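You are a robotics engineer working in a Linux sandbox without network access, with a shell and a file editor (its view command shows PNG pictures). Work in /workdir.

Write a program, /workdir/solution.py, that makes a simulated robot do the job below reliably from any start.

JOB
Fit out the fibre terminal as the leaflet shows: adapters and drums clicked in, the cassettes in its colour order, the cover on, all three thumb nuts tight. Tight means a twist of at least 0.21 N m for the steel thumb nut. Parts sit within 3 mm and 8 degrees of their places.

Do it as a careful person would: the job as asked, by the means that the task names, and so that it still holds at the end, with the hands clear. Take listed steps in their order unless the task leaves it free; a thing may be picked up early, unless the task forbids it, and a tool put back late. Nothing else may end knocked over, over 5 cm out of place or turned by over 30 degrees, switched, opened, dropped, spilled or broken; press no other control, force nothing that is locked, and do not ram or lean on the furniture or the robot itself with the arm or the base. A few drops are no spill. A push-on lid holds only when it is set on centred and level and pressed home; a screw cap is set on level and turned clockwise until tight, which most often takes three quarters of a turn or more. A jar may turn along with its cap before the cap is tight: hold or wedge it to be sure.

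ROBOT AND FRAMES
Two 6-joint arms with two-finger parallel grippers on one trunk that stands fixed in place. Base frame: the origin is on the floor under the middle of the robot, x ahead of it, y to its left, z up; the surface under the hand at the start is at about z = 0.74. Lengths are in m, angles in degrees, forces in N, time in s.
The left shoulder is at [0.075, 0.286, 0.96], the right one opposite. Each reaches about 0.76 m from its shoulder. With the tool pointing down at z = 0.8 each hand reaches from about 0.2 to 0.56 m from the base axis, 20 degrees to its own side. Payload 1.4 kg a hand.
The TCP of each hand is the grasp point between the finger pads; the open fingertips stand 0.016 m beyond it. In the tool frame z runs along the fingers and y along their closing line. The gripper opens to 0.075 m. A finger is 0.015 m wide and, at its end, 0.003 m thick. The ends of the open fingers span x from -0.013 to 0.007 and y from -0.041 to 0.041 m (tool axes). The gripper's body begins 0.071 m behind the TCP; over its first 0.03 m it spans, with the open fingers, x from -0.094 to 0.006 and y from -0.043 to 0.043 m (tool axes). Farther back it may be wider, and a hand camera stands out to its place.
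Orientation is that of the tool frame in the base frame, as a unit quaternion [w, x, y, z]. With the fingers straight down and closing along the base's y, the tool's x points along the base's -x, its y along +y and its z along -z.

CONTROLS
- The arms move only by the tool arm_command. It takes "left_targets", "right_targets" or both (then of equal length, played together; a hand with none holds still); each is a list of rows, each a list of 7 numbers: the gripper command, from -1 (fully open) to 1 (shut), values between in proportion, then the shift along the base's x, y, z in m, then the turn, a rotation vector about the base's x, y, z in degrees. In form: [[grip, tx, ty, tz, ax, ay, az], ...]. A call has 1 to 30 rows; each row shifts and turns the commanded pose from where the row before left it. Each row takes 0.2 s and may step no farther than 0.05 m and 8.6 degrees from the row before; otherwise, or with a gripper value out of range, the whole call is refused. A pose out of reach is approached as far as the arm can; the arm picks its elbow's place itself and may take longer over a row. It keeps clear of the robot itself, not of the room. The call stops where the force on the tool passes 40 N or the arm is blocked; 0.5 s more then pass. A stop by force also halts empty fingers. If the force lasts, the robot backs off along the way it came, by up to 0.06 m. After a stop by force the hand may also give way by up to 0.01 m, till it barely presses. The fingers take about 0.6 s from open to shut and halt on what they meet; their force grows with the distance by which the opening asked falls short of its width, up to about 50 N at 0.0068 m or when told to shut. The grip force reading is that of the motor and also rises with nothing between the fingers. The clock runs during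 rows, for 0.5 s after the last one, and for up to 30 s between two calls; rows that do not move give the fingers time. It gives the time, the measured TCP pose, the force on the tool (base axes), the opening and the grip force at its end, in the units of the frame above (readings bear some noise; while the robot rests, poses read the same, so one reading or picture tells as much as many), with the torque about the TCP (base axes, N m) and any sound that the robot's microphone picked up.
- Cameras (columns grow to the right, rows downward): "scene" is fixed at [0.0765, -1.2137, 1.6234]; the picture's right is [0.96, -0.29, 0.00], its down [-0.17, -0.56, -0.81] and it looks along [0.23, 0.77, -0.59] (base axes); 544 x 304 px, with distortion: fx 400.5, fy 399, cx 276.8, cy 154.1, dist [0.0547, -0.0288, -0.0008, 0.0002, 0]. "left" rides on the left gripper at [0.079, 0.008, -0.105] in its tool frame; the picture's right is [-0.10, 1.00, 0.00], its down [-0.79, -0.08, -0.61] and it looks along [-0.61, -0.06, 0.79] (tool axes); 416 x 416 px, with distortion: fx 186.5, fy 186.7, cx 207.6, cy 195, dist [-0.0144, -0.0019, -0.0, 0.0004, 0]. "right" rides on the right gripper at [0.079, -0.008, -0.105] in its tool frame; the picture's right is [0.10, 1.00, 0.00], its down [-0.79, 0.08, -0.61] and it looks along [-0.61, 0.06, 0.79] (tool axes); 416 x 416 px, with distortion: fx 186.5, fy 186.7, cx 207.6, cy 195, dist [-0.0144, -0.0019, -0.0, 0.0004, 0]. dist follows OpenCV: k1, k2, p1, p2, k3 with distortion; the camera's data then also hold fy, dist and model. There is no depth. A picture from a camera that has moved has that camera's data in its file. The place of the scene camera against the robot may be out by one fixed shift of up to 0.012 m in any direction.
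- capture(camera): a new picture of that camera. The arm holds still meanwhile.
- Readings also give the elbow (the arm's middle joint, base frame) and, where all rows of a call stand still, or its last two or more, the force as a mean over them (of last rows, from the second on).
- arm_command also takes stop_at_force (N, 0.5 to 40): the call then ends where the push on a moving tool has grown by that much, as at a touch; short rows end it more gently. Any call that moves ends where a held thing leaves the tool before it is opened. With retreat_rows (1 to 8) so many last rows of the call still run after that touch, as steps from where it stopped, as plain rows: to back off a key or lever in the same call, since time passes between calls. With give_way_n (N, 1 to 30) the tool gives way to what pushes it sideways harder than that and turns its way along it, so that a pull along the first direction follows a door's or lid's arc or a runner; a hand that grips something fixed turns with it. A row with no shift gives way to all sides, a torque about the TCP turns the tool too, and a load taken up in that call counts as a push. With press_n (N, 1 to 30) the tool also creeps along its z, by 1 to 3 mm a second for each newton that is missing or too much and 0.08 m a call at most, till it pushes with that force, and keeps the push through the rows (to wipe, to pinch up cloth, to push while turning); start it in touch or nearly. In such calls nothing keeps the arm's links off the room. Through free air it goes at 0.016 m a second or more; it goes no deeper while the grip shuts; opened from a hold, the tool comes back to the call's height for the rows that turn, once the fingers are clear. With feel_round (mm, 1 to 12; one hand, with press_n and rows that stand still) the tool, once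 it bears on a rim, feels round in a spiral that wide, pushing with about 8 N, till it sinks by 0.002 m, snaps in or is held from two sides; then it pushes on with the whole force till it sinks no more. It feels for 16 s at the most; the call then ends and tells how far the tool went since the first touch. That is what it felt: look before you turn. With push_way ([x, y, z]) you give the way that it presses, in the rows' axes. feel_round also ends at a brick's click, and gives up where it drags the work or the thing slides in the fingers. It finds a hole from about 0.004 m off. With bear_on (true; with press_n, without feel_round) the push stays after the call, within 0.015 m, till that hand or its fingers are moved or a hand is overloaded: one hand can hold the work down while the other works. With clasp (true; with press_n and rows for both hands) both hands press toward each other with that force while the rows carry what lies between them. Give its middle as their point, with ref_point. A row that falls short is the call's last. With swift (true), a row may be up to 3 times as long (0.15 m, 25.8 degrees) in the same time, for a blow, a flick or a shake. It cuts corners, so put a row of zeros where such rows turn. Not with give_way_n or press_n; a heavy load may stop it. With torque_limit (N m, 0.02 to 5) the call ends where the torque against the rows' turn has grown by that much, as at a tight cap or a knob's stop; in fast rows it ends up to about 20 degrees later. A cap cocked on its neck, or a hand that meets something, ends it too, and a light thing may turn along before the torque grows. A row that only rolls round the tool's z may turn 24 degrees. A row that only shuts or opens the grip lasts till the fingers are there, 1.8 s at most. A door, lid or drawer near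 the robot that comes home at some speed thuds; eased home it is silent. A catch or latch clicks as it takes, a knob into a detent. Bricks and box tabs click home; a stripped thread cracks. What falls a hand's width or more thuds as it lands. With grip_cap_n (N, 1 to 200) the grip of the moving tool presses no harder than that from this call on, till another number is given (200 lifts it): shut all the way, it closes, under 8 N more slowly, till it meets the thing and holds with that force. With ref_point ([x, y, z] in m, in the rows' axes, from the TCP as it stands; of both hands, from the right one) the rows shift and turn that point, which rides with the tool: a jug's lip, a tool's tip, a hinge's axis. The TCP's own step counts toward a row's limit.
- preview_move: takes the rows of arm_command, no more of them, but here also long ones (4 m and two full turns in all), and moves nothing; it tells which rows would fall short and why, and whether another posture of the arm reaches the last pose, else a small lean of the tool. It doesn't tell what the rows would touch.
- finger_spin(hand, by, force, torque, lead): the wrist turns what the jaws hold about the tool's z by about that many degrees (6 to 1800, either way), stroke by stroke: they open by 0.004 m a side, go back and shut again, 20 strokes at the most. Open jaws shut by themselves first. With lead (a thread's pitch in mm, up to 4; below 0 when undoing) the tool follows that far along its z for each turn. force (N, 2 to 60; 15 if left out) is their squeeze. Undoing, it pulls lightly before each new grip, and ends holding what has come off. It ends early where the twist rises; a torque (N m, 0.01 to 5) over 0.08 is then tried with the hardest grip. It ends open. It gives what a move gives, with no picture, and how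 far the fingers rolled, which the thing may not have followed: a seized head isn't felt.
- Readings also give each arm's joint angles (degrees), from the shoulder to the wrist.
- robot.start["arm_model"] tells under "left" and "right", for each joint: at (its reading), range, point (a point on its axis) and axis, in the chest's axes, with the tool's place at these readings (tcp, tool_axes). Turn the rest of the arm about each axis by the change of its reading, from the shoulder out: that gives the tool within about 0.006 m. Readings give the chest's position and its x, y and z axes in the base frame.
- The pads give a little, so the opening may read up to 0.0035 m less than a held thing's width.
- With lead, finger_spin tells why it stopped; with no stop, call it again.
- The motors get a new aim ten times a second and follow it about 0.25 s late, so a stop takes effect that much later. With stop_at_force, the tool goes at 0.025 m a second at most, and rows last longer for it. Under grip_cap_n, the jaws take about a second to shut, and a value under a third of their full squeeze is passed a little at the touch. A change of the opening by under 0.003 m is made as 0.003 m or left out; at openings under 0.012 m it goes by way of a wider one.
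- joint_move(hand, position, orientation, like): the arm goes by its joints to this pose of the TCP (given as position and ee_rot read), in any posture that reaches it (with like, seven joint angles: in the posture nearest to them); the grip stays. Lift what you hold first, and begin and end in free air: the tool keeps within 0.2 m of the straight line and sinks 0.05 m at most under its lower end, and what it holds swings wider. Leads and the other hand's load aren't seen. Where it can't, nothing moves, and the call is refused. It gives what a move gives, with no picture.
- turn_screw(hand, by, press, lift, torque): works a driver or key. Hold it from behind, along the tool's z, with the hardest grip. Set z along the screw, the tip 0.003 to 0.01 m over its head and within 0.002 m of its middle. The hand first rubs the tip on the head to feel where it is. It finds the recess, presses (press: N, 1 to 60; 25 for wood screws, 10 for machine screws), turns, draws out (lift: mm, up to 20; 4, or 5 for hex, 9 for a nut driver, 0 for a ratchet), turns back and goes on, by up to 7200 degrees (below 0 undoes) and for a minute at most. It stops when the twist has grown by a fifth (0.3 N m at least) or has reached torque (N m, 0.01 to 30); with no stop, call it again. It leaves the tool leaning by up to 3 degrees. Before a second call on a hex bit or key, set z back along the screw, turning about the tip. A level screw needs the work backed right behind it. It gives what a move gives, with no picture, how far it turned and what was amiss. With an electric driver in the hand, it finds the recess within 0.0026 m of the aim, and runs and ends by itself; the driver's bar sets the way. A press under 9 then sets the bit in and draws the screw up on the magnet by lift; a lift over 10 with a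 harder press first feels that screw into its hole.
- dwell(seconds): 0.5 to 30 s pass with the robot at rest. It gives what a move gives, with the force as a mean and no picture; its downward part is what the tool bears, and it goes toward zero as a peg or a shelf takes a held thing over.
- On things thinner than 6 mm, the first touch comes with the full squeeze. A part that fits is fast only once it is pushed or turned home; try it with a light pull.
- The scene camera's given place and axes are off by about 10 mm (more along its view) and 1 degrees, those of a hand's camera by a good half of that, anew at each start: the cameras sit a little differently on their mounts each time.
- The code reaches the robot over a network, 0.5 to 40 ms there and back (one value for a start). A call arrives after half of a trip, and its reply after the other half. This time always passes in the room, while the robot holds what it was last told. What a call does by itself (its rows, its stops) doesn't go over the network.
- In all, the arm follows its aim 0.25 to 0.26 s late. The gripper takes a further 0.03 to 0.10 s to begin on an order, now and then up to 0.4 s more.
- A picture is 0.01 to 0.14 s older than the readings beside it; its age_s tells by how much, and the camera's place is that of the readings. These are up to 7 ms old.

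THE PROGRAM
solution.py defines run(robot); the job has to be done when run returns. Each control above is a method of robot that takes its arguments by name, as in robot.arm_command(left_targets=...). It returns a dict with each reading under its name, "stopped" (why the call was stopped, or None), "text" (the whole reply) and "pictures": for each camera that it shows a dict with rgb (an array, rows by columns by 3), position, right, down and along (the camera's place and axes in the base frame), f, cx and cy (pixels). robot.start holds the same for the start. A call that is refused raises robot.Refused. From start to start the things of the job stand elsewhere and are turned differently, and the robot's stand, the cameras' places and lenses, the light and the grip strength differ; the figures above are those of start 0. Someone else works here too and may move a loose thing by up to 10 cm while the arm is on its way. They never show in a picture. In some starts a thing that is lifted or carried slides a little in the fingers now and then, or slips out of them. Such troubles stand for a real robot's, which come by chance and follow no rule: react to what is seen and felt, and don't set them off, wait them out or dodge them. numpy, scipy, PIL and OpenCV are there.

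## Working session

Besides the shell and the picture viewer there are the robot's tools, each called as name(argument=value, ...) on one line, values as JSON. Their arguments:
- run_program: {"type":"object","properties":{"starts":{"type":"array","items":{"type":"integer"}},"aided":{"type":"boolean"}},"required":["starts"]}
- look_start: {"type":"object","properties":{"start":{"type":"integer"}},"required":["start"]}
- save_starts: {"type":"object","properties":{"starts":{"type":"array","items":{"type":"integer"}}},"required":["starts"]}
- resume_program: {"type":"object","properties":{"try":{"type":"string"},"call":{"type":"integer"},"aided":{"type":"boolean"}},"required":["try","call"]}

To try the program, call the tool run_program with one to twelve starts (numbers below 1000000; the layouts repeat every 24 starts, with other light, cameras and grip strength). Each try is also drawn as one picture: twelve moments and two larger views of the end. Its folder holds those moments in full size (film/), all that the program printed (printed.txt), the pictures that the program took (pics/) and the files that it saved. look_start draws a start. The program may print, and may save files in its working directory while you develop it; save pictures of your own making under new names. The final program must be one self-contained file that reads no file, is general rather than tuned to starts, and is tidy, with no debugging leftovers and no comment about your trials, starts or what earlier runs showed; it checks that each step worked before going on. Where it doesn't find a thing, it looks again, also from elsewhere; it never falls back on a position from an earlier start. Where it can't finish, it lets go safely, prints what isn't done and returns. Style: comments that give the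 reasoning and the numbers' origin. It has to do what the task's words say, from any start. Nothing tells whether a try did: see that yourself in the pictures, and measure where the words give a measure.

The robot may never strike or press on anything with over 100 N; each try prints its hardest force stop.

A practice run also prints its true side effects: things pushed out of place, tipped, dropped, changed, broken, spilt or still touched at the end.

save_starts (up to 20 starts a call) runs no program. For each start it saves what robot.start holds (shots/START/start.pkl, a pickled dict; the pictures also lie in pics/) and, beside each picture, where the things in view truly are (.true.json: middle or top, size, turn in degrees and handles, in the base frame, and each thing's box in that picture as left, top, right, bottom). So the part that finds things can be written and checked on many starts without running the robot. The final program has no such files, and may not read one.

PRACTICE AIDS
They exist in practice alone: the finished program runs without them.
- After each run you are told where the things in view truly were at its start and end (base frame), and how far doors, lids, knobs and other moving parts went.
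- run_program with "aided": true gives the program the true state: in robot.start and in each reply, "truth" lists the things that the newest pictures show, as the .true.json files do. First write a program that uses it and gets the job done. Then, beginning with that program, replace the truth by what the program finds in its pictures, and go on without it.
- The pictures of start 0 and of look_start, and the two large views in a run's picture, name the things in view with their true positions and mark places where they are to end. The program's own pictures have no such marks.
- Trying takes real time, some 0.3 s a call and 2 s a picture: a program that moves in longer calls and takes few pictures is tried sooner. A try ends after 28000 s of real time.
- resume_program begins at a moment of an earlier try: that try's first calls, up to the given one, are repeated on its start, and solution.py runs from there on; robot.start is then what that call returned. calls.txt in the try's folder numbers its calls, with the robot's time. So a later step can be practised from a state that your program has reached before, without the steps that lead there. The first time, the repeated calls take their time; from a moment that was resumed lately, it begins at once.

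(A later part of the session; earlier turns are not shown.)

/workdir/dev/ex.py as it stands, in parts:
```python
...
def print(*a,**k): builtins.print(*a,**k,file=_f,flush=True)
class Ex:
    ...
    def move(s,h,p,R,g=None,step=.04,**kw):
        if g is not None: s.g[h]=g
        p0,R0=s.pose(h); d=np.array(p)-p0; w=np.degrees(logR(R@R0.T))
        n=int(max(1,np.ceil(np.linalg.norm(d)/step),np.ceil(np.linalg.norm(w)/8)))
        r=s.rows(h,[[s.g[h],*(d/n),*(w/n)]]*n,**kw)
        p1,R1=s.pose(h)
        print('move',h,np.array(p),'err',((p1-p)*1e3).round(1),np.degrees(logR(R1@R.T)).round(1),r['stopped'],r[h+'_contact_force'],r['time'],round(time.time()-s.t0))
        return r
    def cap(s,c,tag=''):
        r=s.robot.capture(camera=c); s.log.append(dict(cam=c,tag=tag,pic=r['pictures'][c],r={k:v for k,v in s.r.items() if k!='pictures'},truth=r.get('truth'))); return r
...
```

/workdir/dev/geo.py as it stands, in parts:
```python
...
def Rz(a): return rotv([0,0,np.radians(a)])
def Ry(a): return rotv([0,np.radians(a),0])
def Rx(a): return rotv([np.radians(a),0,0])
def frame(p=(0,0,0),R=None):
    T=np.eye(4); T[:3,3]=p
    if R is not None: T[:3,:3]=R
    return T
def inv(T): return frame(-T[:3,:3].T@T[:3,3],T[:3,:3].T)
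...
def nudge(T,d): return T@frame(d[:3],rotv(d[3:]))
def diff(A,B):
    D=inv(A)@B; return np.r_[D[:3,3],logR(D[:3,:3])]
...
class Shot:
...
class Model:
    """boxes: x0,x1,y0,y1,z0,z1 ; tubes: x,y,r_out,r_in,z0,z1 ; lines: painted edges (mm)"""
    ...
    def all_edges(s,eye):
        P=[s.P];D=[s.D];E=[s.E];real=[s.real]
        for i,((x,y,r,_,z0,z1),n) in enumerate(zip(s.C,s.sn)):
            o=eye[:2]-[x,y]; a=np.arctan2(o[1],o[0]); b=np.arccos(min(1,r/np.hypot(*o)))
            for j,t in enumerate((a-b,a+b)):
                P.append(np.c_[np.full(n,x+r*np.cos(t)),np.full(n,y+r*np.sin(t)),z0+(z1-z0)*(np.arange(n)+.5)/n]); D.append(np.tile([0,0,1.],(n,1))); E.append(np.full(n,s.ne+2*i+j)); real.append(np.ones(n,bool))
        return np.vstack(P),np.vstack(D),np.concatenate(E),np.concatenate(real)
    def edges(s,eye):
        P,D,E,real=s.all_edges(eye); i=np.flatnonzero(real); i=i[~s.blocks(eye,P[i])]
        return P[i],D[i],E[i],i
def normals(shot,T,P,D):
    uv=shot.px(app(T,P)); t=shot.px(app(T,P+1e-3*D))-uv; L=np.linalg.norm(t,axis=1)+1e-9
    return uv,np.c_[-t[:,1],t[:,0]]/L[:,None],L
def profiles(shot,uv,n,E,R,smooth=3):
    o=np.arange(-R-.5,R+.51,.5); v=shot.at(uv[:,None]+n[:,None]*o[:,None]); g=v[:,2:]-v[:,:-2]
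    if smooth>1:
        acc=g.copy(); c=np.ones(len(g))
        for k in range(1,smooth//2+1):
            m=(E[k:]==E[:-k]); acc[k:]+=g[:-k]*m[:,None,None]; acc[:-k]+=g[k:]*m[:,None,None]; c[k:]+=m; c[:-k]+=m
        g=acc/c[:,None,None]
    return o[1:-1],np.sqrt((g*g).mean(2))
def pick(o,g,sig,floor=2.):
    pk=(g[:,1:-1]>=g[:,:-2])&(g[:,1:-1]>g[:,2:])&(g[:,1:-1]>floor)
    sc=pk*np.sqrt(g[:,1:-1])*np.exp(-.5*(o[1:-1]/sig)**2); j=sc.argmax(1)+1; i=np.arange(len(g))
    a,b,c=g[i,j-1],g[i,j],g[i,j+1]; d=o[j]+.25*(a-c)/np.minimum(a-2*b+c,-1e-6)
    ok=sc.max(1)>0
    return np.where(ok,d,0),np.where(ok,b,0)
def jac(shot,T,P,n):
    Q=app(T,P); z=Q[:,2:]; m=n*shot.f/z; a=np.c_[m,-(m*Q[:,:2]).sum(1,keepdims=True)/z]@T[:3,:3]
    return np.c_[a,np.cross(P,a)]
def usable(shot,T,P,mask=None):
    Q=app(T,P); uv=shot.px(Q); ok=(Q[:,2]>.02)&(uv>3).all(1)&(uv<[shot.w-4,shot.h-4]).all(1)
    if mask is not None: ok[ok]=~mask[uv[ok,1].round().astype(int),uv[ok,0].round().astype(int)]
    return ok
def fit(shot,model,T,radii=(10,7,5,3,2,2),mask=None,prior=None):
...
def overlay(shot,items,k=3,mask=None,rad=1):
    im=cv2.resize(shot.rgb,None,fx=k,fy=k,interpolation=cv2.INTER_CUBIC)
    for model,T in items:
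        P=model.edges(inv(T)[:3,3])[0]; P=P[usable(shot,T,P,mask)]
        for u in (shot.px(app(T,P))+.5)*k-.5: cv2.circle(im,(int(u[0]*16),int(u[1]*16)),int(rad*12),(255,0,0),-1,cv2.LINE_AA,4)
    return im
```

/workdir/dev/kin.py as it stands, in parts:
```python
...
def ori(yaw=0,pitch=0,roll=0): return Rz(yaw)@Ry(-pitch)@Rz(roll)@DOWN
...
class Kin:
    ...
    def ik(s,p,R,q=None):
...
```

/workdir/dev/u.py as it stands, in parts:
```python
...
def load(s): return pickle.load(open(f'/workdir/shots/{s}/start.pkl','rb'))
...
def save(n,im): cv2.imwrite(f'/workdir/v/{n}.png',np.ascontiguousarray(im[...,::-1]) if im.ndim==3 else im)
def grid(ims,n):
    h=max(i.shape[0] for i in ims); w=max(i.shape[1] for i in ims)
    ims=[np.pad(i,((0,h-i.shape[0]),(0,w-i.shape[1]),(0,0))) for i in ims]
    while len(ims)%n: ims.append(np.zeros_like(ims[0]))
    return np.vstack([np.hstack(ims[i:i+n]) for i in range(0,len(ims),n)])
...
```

View /workdir/v/a.png

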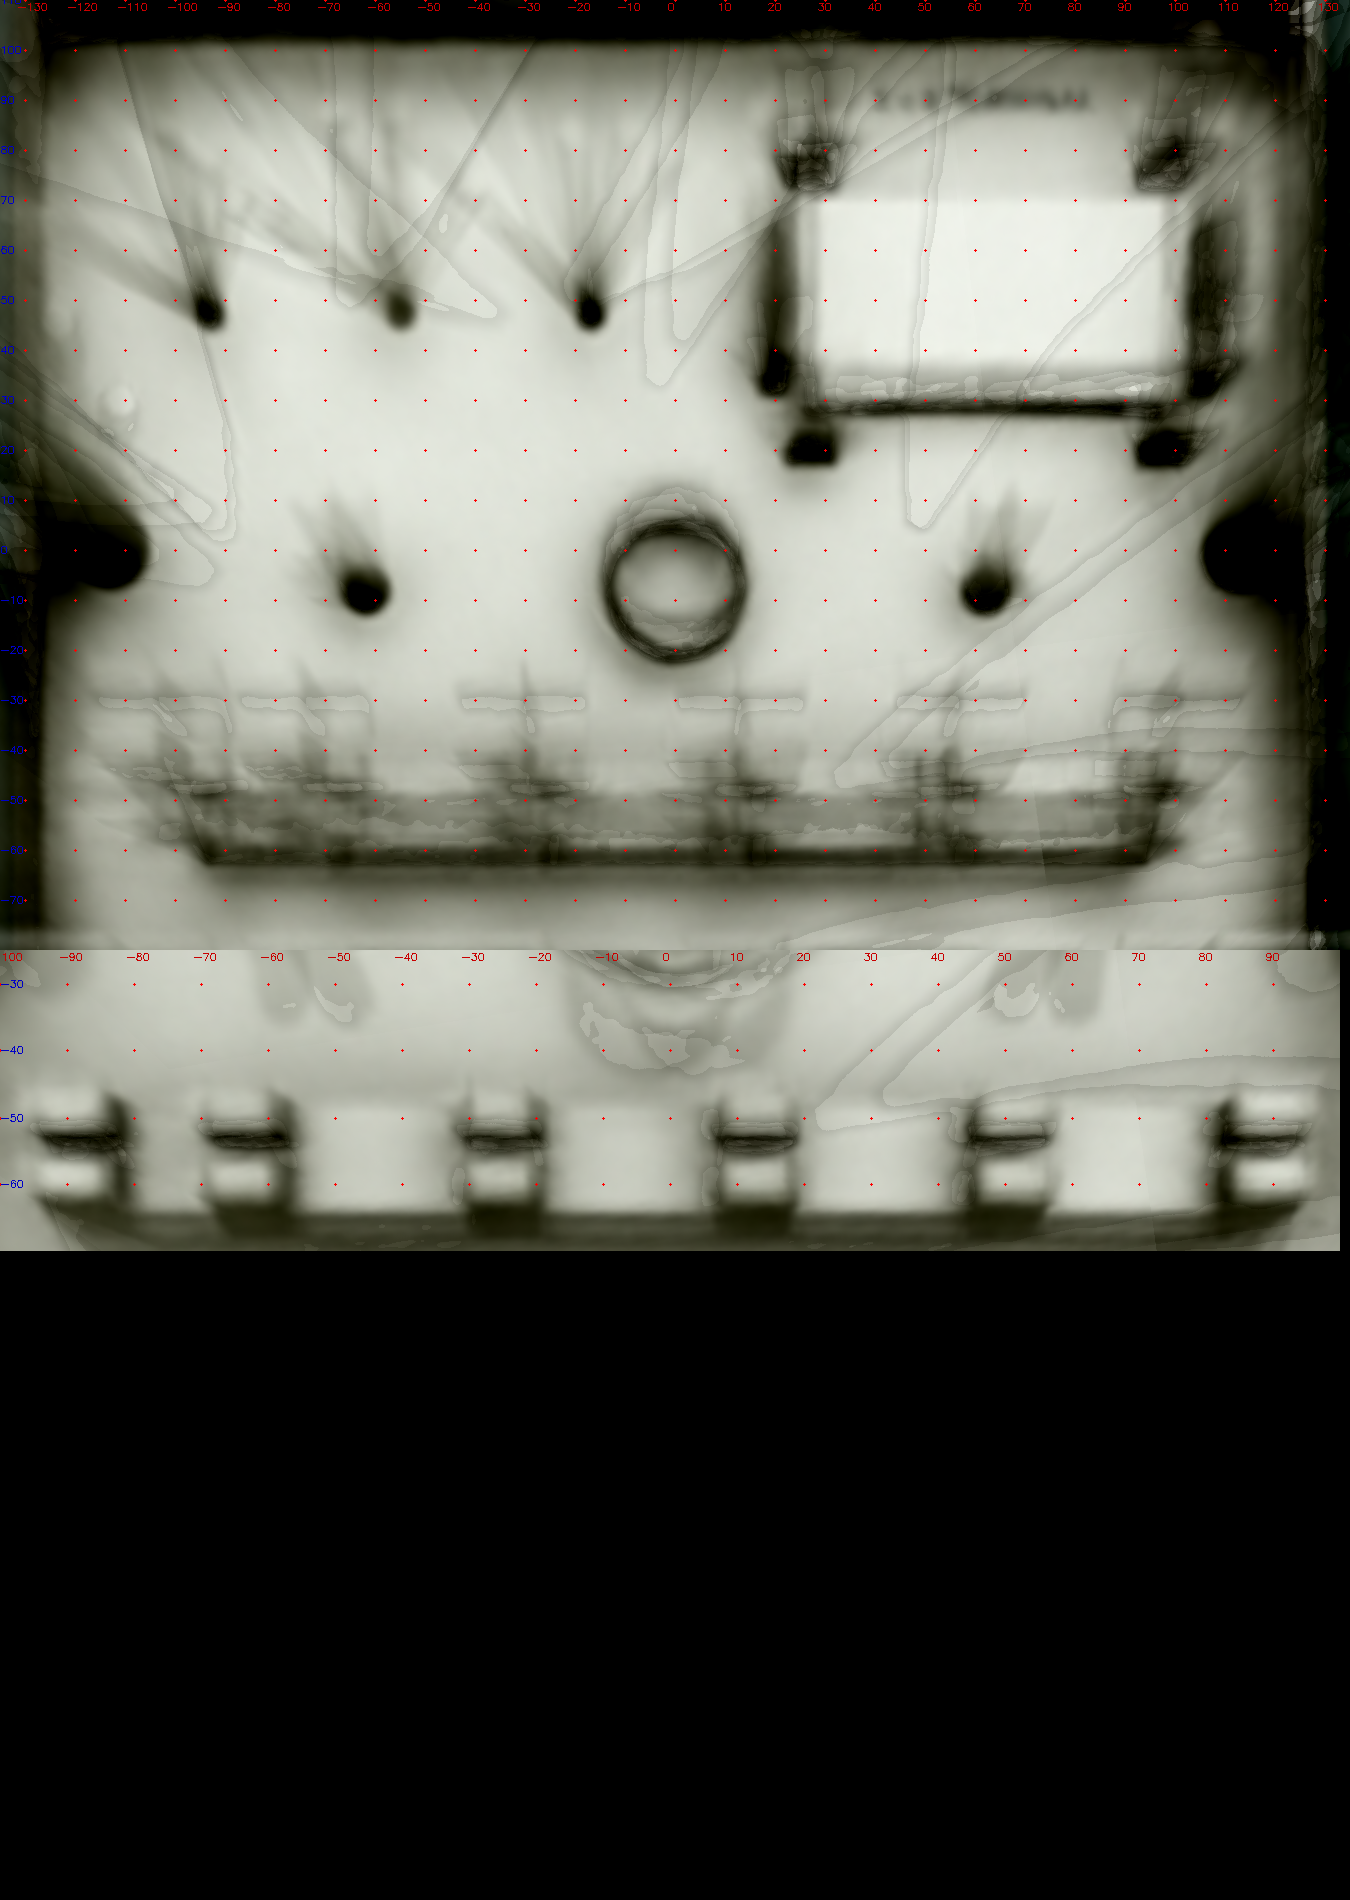

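View /workdir/v/b.png

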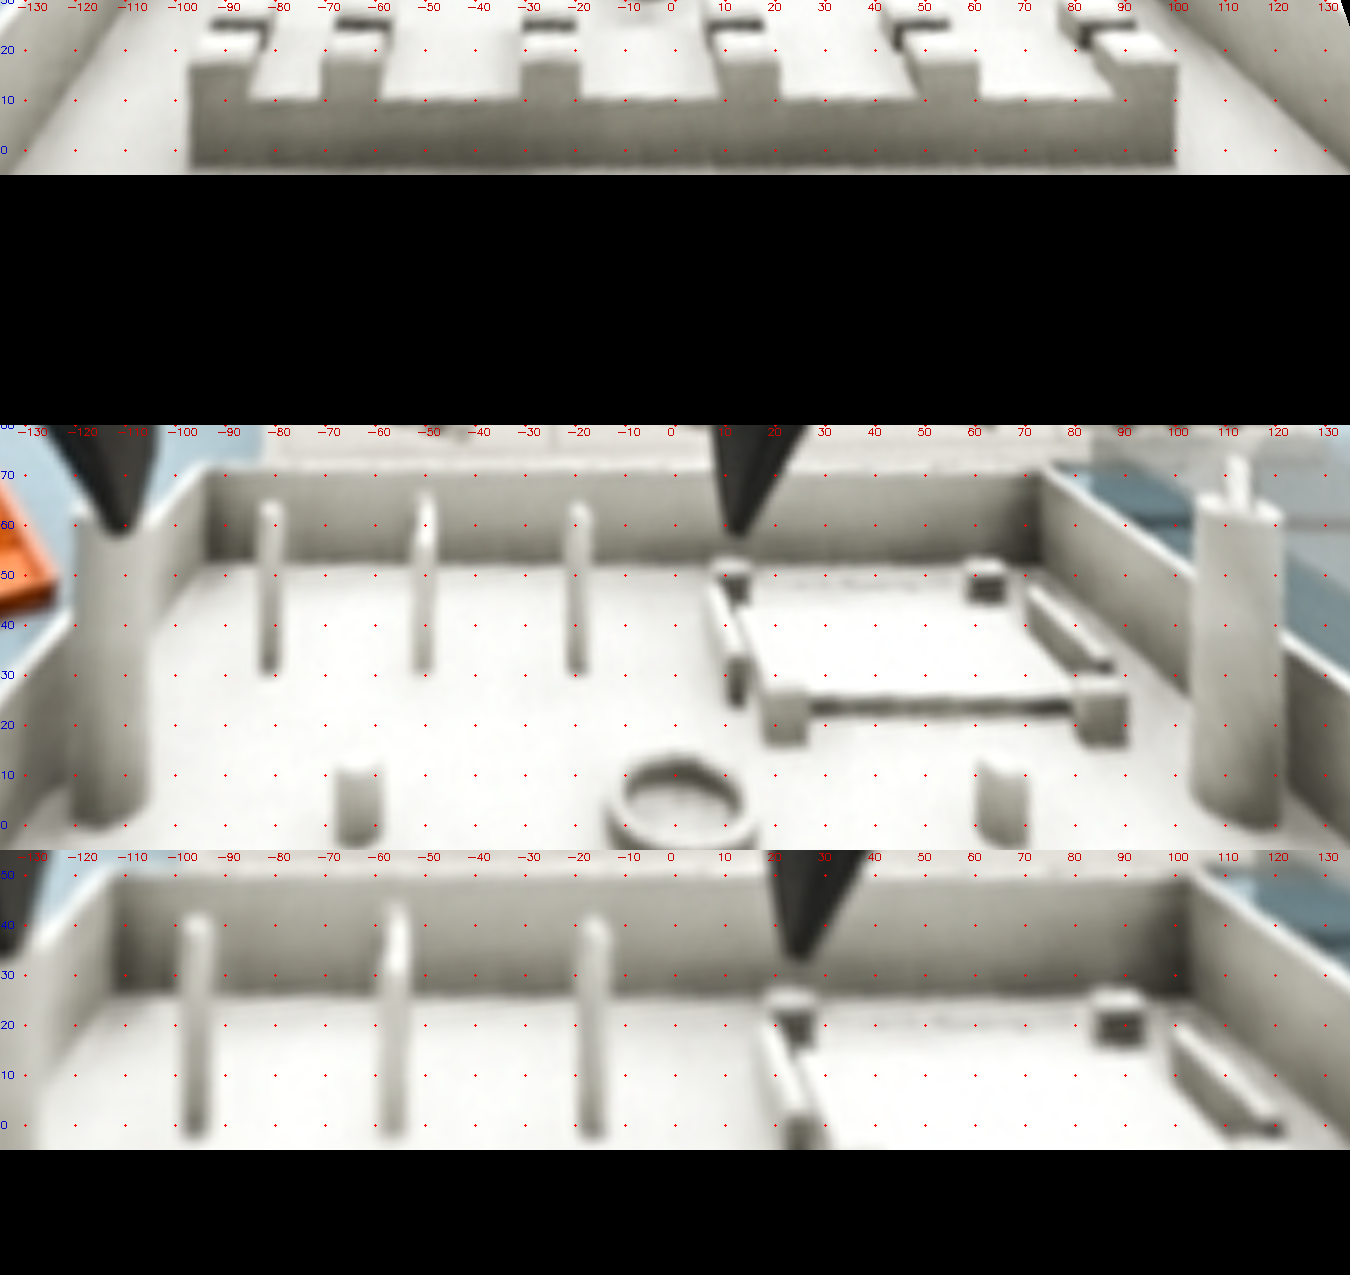

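```bash
cd /workdir/dev; cat > ba.py <<'E'
from geo import *
def ba(build,par,views,radii=(5,4,3,2,2,1.5),fixed=(),step=2.,psig=3.,verbose=True,prior=None):
    """views: list of [shot,T,mask]; par: dict"""
    keys=[k for k in par if k not in fixed]; par=dict(par); p0=dict(par); K=len(keys)
    for R in radii:
        M=Model(*build(**par),step=step); Ms=[Model(*build(**{**par,k:par[k]+.01}),step=step,counts=M.counts) for k in keys]
        data=[]
        for v in views:
            s,T,mask=v[:3]; eye=inv(T)[:3,3]
            P,D,E,i=M.edges(eye); ok=usable(s,T,P,mask); P,D,E,i=P[ok],D[ok],E[ok],i[ok]
            uv,n,L=normals(s,T,P,D); o,g=profiles(s,uv,n,E,R); d,st=pick(o,g,R*.6); Jm=jac(s,T,P,n)
            Jp=np.stack([((m.all_edges(eye)[0][i]-P)*Jm[:,:3]).sum(1)/.01 for m in Ms],1)
            data.append((Jm,Jp,d,np.minimum(st,15)/15*np.minimum(L*step,1.5)))
        N=K+6*len(views); x=np.zeros(N)
        for it in range(5):
            H=np.zeros((N,N)); b=np.zeros(N); rs=[]
            for j,(Jm,Jp,d,w0) in enumerate(data):
                idx=np.r_[0:K,K+6*j:K+6*j+6]; A=np.c_[Jp,Jm]; r=d-A@x[idx]; w=w0/(1+(r/(R*.25 if it else R*.6))**2)**1.5
                H[np.ix_(idx,idx)]+=A.T@(A*w[:,None]); b[idx]+=A.T@(w*d); rs.append(np.median(abs(r[w0>0])))
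                H[np.ix_(idx[K:],idx[K:])]+=np.diag(1/np.array([.05]*3+[.3]*3)**2) if len(views[j])<4 else views[j][3]
                if len(views[j])>4: b[idx[K:]]+=views[j][3]@diff(views[j][1],views[j][4])
            H[:K,:K]+=np.eye(K)/psig**2; b[:K]+=np.array([p0[k]-par[k] for k in keys])/psig**2
            x=np.linalg.solve(H,b)
        for k,dx in zip(keys,x): par[k]+=float(dx)
        for j,v in enumerate(views): v[1]=nudge(v[1],x[K+6*j:K+6*j+6])
    sd=np.sqrt(np.diag(np.linalg.inv(H))[:K])
    if verbose: print(' '.join(f'{k}={par[k]:.1f}({s:.1f})' for k,s in zip(keys,sd))); print('res',np.round(rs,2))
    return par
def dark(s): return cv2.dilate((s.im.max(2)<75).astype('u1'),np.ones((7,7)))>0
E
cat > t3.py <<'E'
from u import *; from ba import *
np.set_printoptions(precision=2,suppress=True,linewidth=150)
def housing(h,t,f,nx,nw,nz,ry,rw,rx0,rx1,rz,bz,gw,s0,s0w,s1,sp,sw,px,py,pd,pr,pz,cz,dx,dy,dr,dz,ro,ri,rh,ky,qx,qy,qr,qz,sr,sz,cx,cy,padx,pady,padz,wx0,wx1,wy,wz,bx0,bx1,by0,by1,bh):
    B=[[-130,130,-105,105,0,f],[-130,-130+t,-105,105,f,h],[130-t,130,-105,105,f,h],[-130+t,130-t,105-t,105,f,h]]
    B+=[[a,b,-105,-105+t,nz,h] for a,b in ((-130+t,-nx-nw),(-nx+nw,-nw),(nw,nx-nw),(nx+nw,130-t))]+[[-130+t,130-t,-105,-105+t,f,nz]]
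    B+=[[rx0,rx1,ry-rw,ry+rw,f,rz]]
    e=[rx0,s0-s0w,s0+s0w]+[s1+i*sp+k*sw for i in range(4) for k in (-1,1)]+[rx1]
    for a,b in zip(e[::2],e[1::2]): B+=[[a,b,ry-rw,ry-gw,rz,bz],[a,b,ry+gw,ry+rw,rz,bz]]
    B+=[[cx-padx,cx+padx,cy-pady,cy+pady,f,padz]]
    for k in (-1,1):
        B+=[[*sorted((cx+k*wx0,cx+k*wx1)),cy-wy,cy+wy,f,wz]]
        for m in (-1,1): B+=[[*sorted((cx+k*bx0,cx+k*bx1)),*sorted((cy+m*by0,cy+m*by1)),f,bh]]
    C=[[px-pd,py,pr,0,f,pz],[px+pd,py,pr,0,f,pz],[px,py,pr,0,f,cz],[0,ky,ro,ri,f,rh]]
    for k in (-1,1): C+=[[k*dx,dy,dr,0,f,dz],[k*qx,qy,qr,0,f,qz],[k*qx,qy,sr,0,qz,sz]]
    return B,C
par=dict(h=33,t=3,f=4,nx=70,nw=12,nz=12,ry=-55,rw=8,rx0=-94,rx1=94,rz=17,bz=24,gw=1.7,s0=-75.5,s0w=6.8,s1=-43.5,sp=37.5,sw=13.3,px=-55,py=48,pd=38,pr=3,pz=44,cz=48,dx=62,dy=-8,dr=4.5,dz=14,ro=14.5,ri=11.7,rh=9,ky=-8,qx=114,qy=0,qr=8.5,qz=62,sr=2.5,sz=74,cx=62,cy=48,padx=36,pady=21,padz=8,wx0=41,wx1=44,wy=17,wz=14,bx0=30,bx1=40,by0=26,by1=31,bh=14)
if __name__=='__main__':
    res=pickle.load(open('h0.pkl','rb')); W=frame([.488,-.126,.74],Rz(-92)); M=Model(*housing(**par)); views=[]
    for l,T in res:
        s=Shot(l['pic']); mask=dark(s)
        T=max((fit(s,M,frame([-.000,0,0],Rx(a)@Ry(b)@Rz(-1.5))@inv(s.T)@W,(10,7,5,3,2),mask) for a in (-2,0,2) for b in (-1.5,)),key=lambda r:r[1])[0]
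        views.append([s,T,mask])
    par=ba(housing,par,views); M=Model(*housing(**par))
    for s,T,m in views[:16]: d=diff(s.T,W@inv(T)); print(d[:3]*1e3,np.degrees(d[3:]))
    pickle.dump((par,[(l,v[1]) for (l,_),v in zip(res,views)]),open('h1.pkl','wb'))
    save('a',grid([overlay(views[i][0],[(M,views[i][1])],4,views[i][2])[::-1,::-1][a:b,150:1550] for i,a,b in ((7,900,1664),(12,800,1600))],1))
E
time python3 t3.py
```

```text
h=30.8(0.2) t=3.6(0.0) f=1.3(0.2) nx=69.8(0.0) nw=11.0(0.0) nz=9.1(0.2) ry=-55.0(0.0) rw=7.9(0.0) rx0=-94.0(0.1) rx1=94.1(0.1) rz=15.1(0.2) bz=22.2(0.2) gw=1.7(0.0) s0=-75.8(0.1) s0w=6.7(0.1) s1=-44.3(0.0) sp=37.9(0.0) sw=13.2(0.0) px=-54.9(0.0) py=47.0(0.1) pd=38.0(0.0) pr=2.7(0.0) pz=41.0(0.2) cz=44.8(0.3) dx=61.9(0.0) dy=-8.0(0.1) dr=4.8(0.0) dz=16.7(0.2) ro=13.0(0.0) ri=12.8(0.0) rh=7.4(0.2) ky=-9.4(0.0) qx=112.7(0.0) qy=-0.1(0.0) qr=7.2(0.0) qz=61.4(0.2) sr=2.7(0.0) sz=72.2(0.2) cx=62.1(0.0) cy=46.9(0.0) padx=36.0(0.0) pady=19.9(0.0) padz=7.1(0.2) wx0=40.3(0.0) wx1=44.9(0.0) wy=15.9(0.1) wz=13.6(0.2) bx0=30.1(0.1) bx1=39.8(0.1) by0=25.2(0.1) by1=30.0(0.1) bh=13.9(0.2)
res [0.2  0.19 0.21 0.19 0.17 0.17 0.23 0.25 0.24 0.22 0.25 0.19 0.19 0.19 0.24 0.27 0.15 0.14 0.16 0.14 0.14 0.13 0.19 0.15 0.16 0.15 0.21 0.23 0.15
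 0.15 0.19 0.18]
[-3.   -4.29  2.96] [-0.34  1.45  2.03]
[-2.28 -4.77  1.99] [-0.19  1.42  1.77]
[-2.03 -5.01  2.12] [-0.29  1.45  1.94]
[-3.49 -4.55  1.59] [0.13 1.57 1.81]
[-2.99 -4.11  2.05] [0.19 1.62 1.83]
[-3.8  -5.2   2.17] [-0.22  1.35  1.98]
[-3.65 -5.54  0.73] [-0.13  1.54  1.82]
[-6.04 -5.79  0.39] [0.33 1.43 1.64]
[-4.74 -6.07  0.44] [0.45 1.37 1.44]
[-2.46 -5.87 -0.05] [-0.07  1.61  1.58]
[-0.44 -9.16  0.54] [-1.61  1.38  1.64]
[  2.79 -11.97   0.24] [-2.47  0.39  1.27]
[  3.64 -12.16   3.11] [-2.11  0.77  1.25]
[-2.56 -4.96  2.72] [-0.16  1.52  1.79]
[-2.38  1.21  4.53] [0.95 0.76 1.46]
[0.77 0.62 3.53] [1.17 0.12 0.66]
real	0m47.524s
user	0m47.113s
sys	0m2.438s
```

View /workdir/v/a.png

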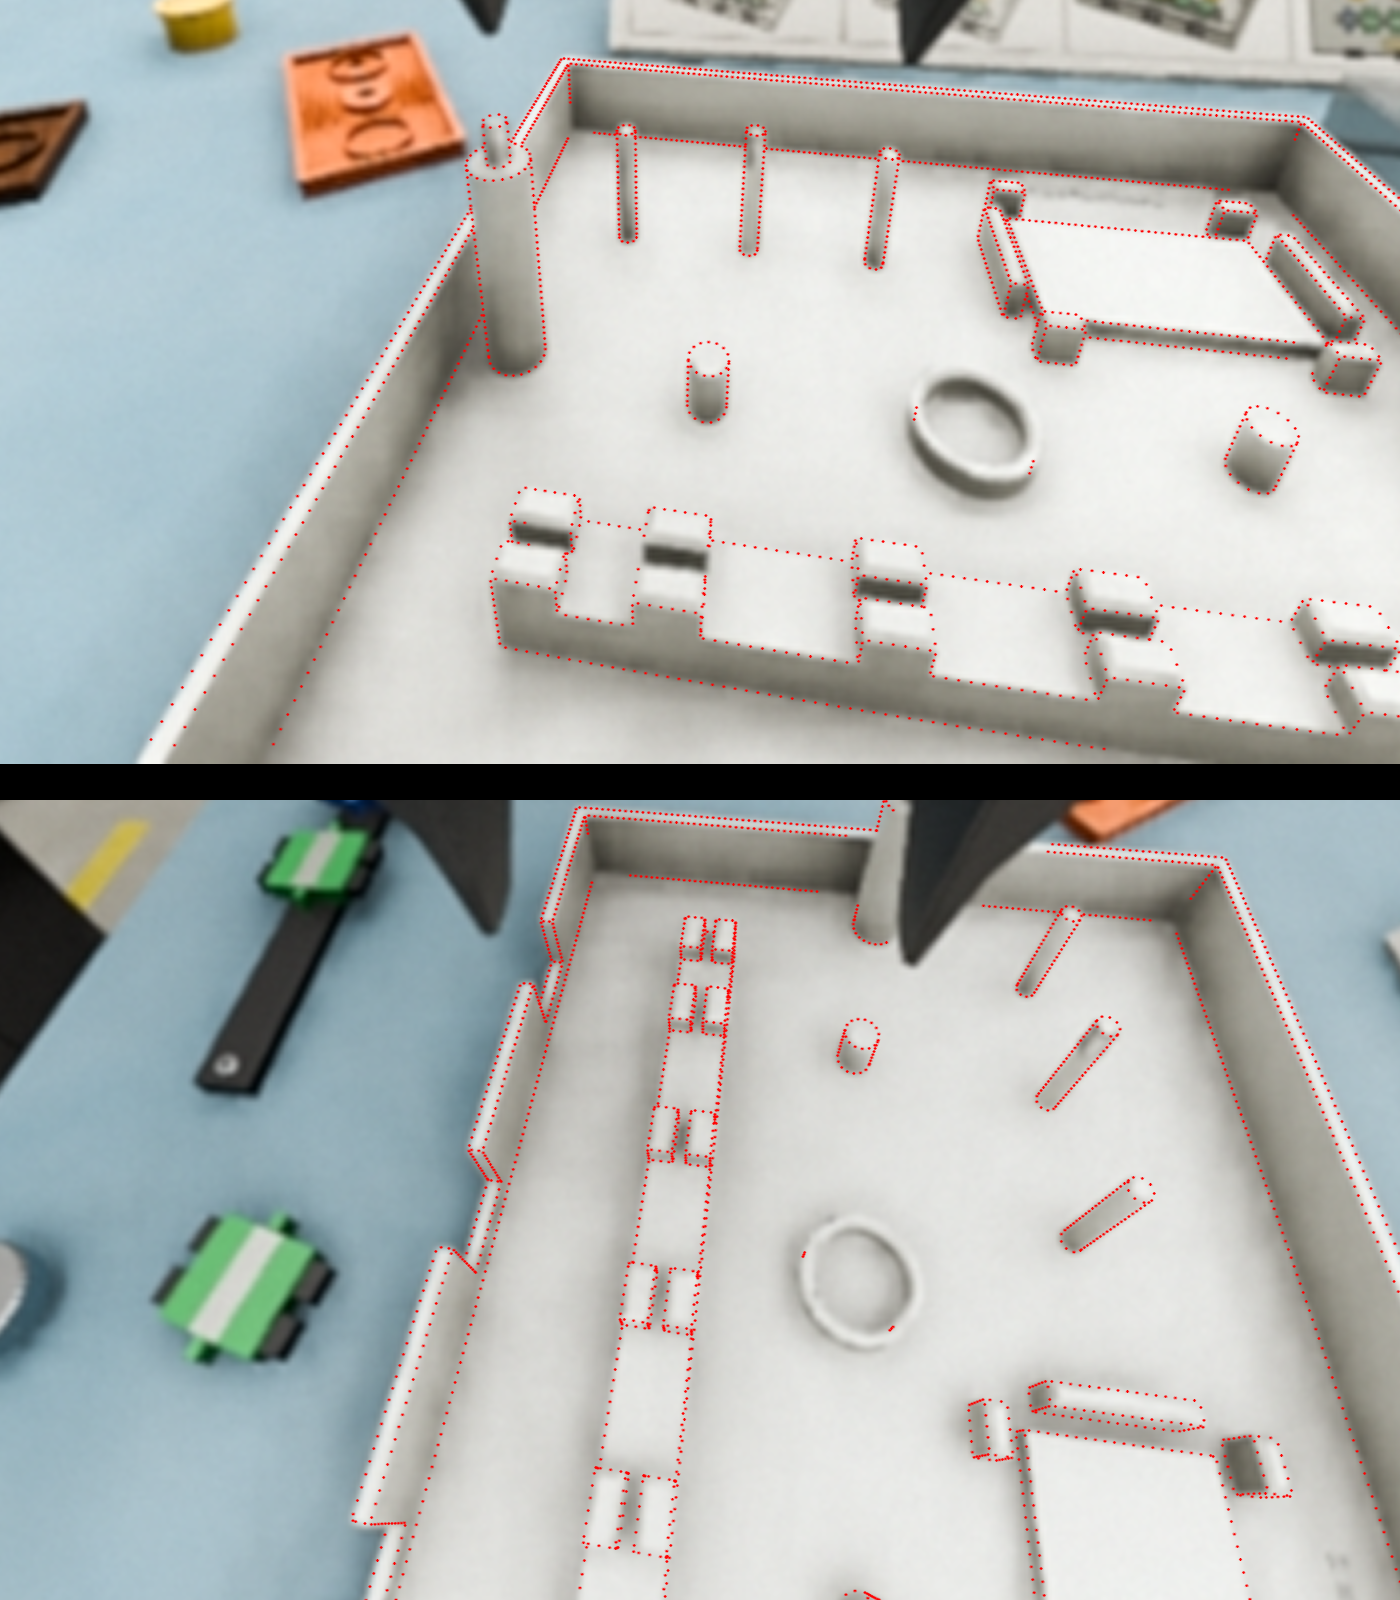

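```bash
cd /workdir
cat > solution.py <<'E'
import sys; sys.path.insert(0,'/workdir/dev')
from ex import *
def run(robot):
    e=Ex(robot); rng=np.random.default_rng(int(robot.start['left_position'][1]*1e4)%1000)
    H=[t for t in robot.start['truth'] if 'housing' in t['name']][0]; hc=np.array(H['centre']); hc[2]=.75
    S={'left':1,'right':-1}; K={h:Kin(robot.start,h) for h in S}
    def view(h,cam,yaw,pitch,tag,g=None):
        R=ori(yaw,pitch); e.move(h,np.array(cam)-R@[.079,.008*S[h],-.105],R,g); e.cap(h,tag)
    def park(h): e.move(h,[.27,.42*S[h],.97],ori(15*S[h]))
    for h in S: park(h)
    e.cap('scene','survey')
    for h,s in S.items():
        view(h,[.2,.38*s,1.07],8*s,5,'survey',1)
        view(h,[.40,.38*s,1.05],10*s,25,'survey')
        view(h,[.40,.12*s,1.05],-15*s,25,'survey')
        view(h,[.24,.12*s,1.05],-15*s,10,'survey')
        todo=[]
        while len(todo)<11:
            yaw=rng.uniform(-100,50)*s; pitch=rng.uniform(0,35); d=rng.uniform(.17,.33); a=np.radians(rng.uniform(10,35))
            R=ori(yaw,pitch); p=hc+np.r_[rng.uniform(-.06,.06,2),0]-R@([.079,.008*s,-.105]+d*np.array([-np.sin(a),0,np.cos(a)]))
            if p[2]<.865 or p[2]>1.0 or p[0]>hc[0]+.03 or (p+R@[.079,0,-.105])[2]<.87: continue
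            q,ok=K[h].ik(p+[.01,-.005*s,.005],R)
            if ok and (q-K[h].rng[:,0]).min()>.1 and (K[h].rng[:,1]-q).min()>.06: todo.append((yaw*s,p,R))
        for i,(y,p,R) in enumerate(sorted(todo,key=lambda t:t[0])):
            e.move(h,p,R,(-1,-.5,0,.5)[i%4]); e.cap(h,'housing')
        e.move(h,[.3,.25*s,.95],ori(0,10),-1); park(h)
    # the hands look at each other
    for g,yaw in ((-1,0),(1,0),(1,90),(-1,90)):
        e.move('right',[.33,-.1,.86],ori(yaw),g)
        R=ori(-90,50); e.move('left',np.array([.35,.2,1.0])-R@[.079,.008,-.105],R,-1); e.cap('left','other')
    e.save()
E
```

```text
(no output)
```

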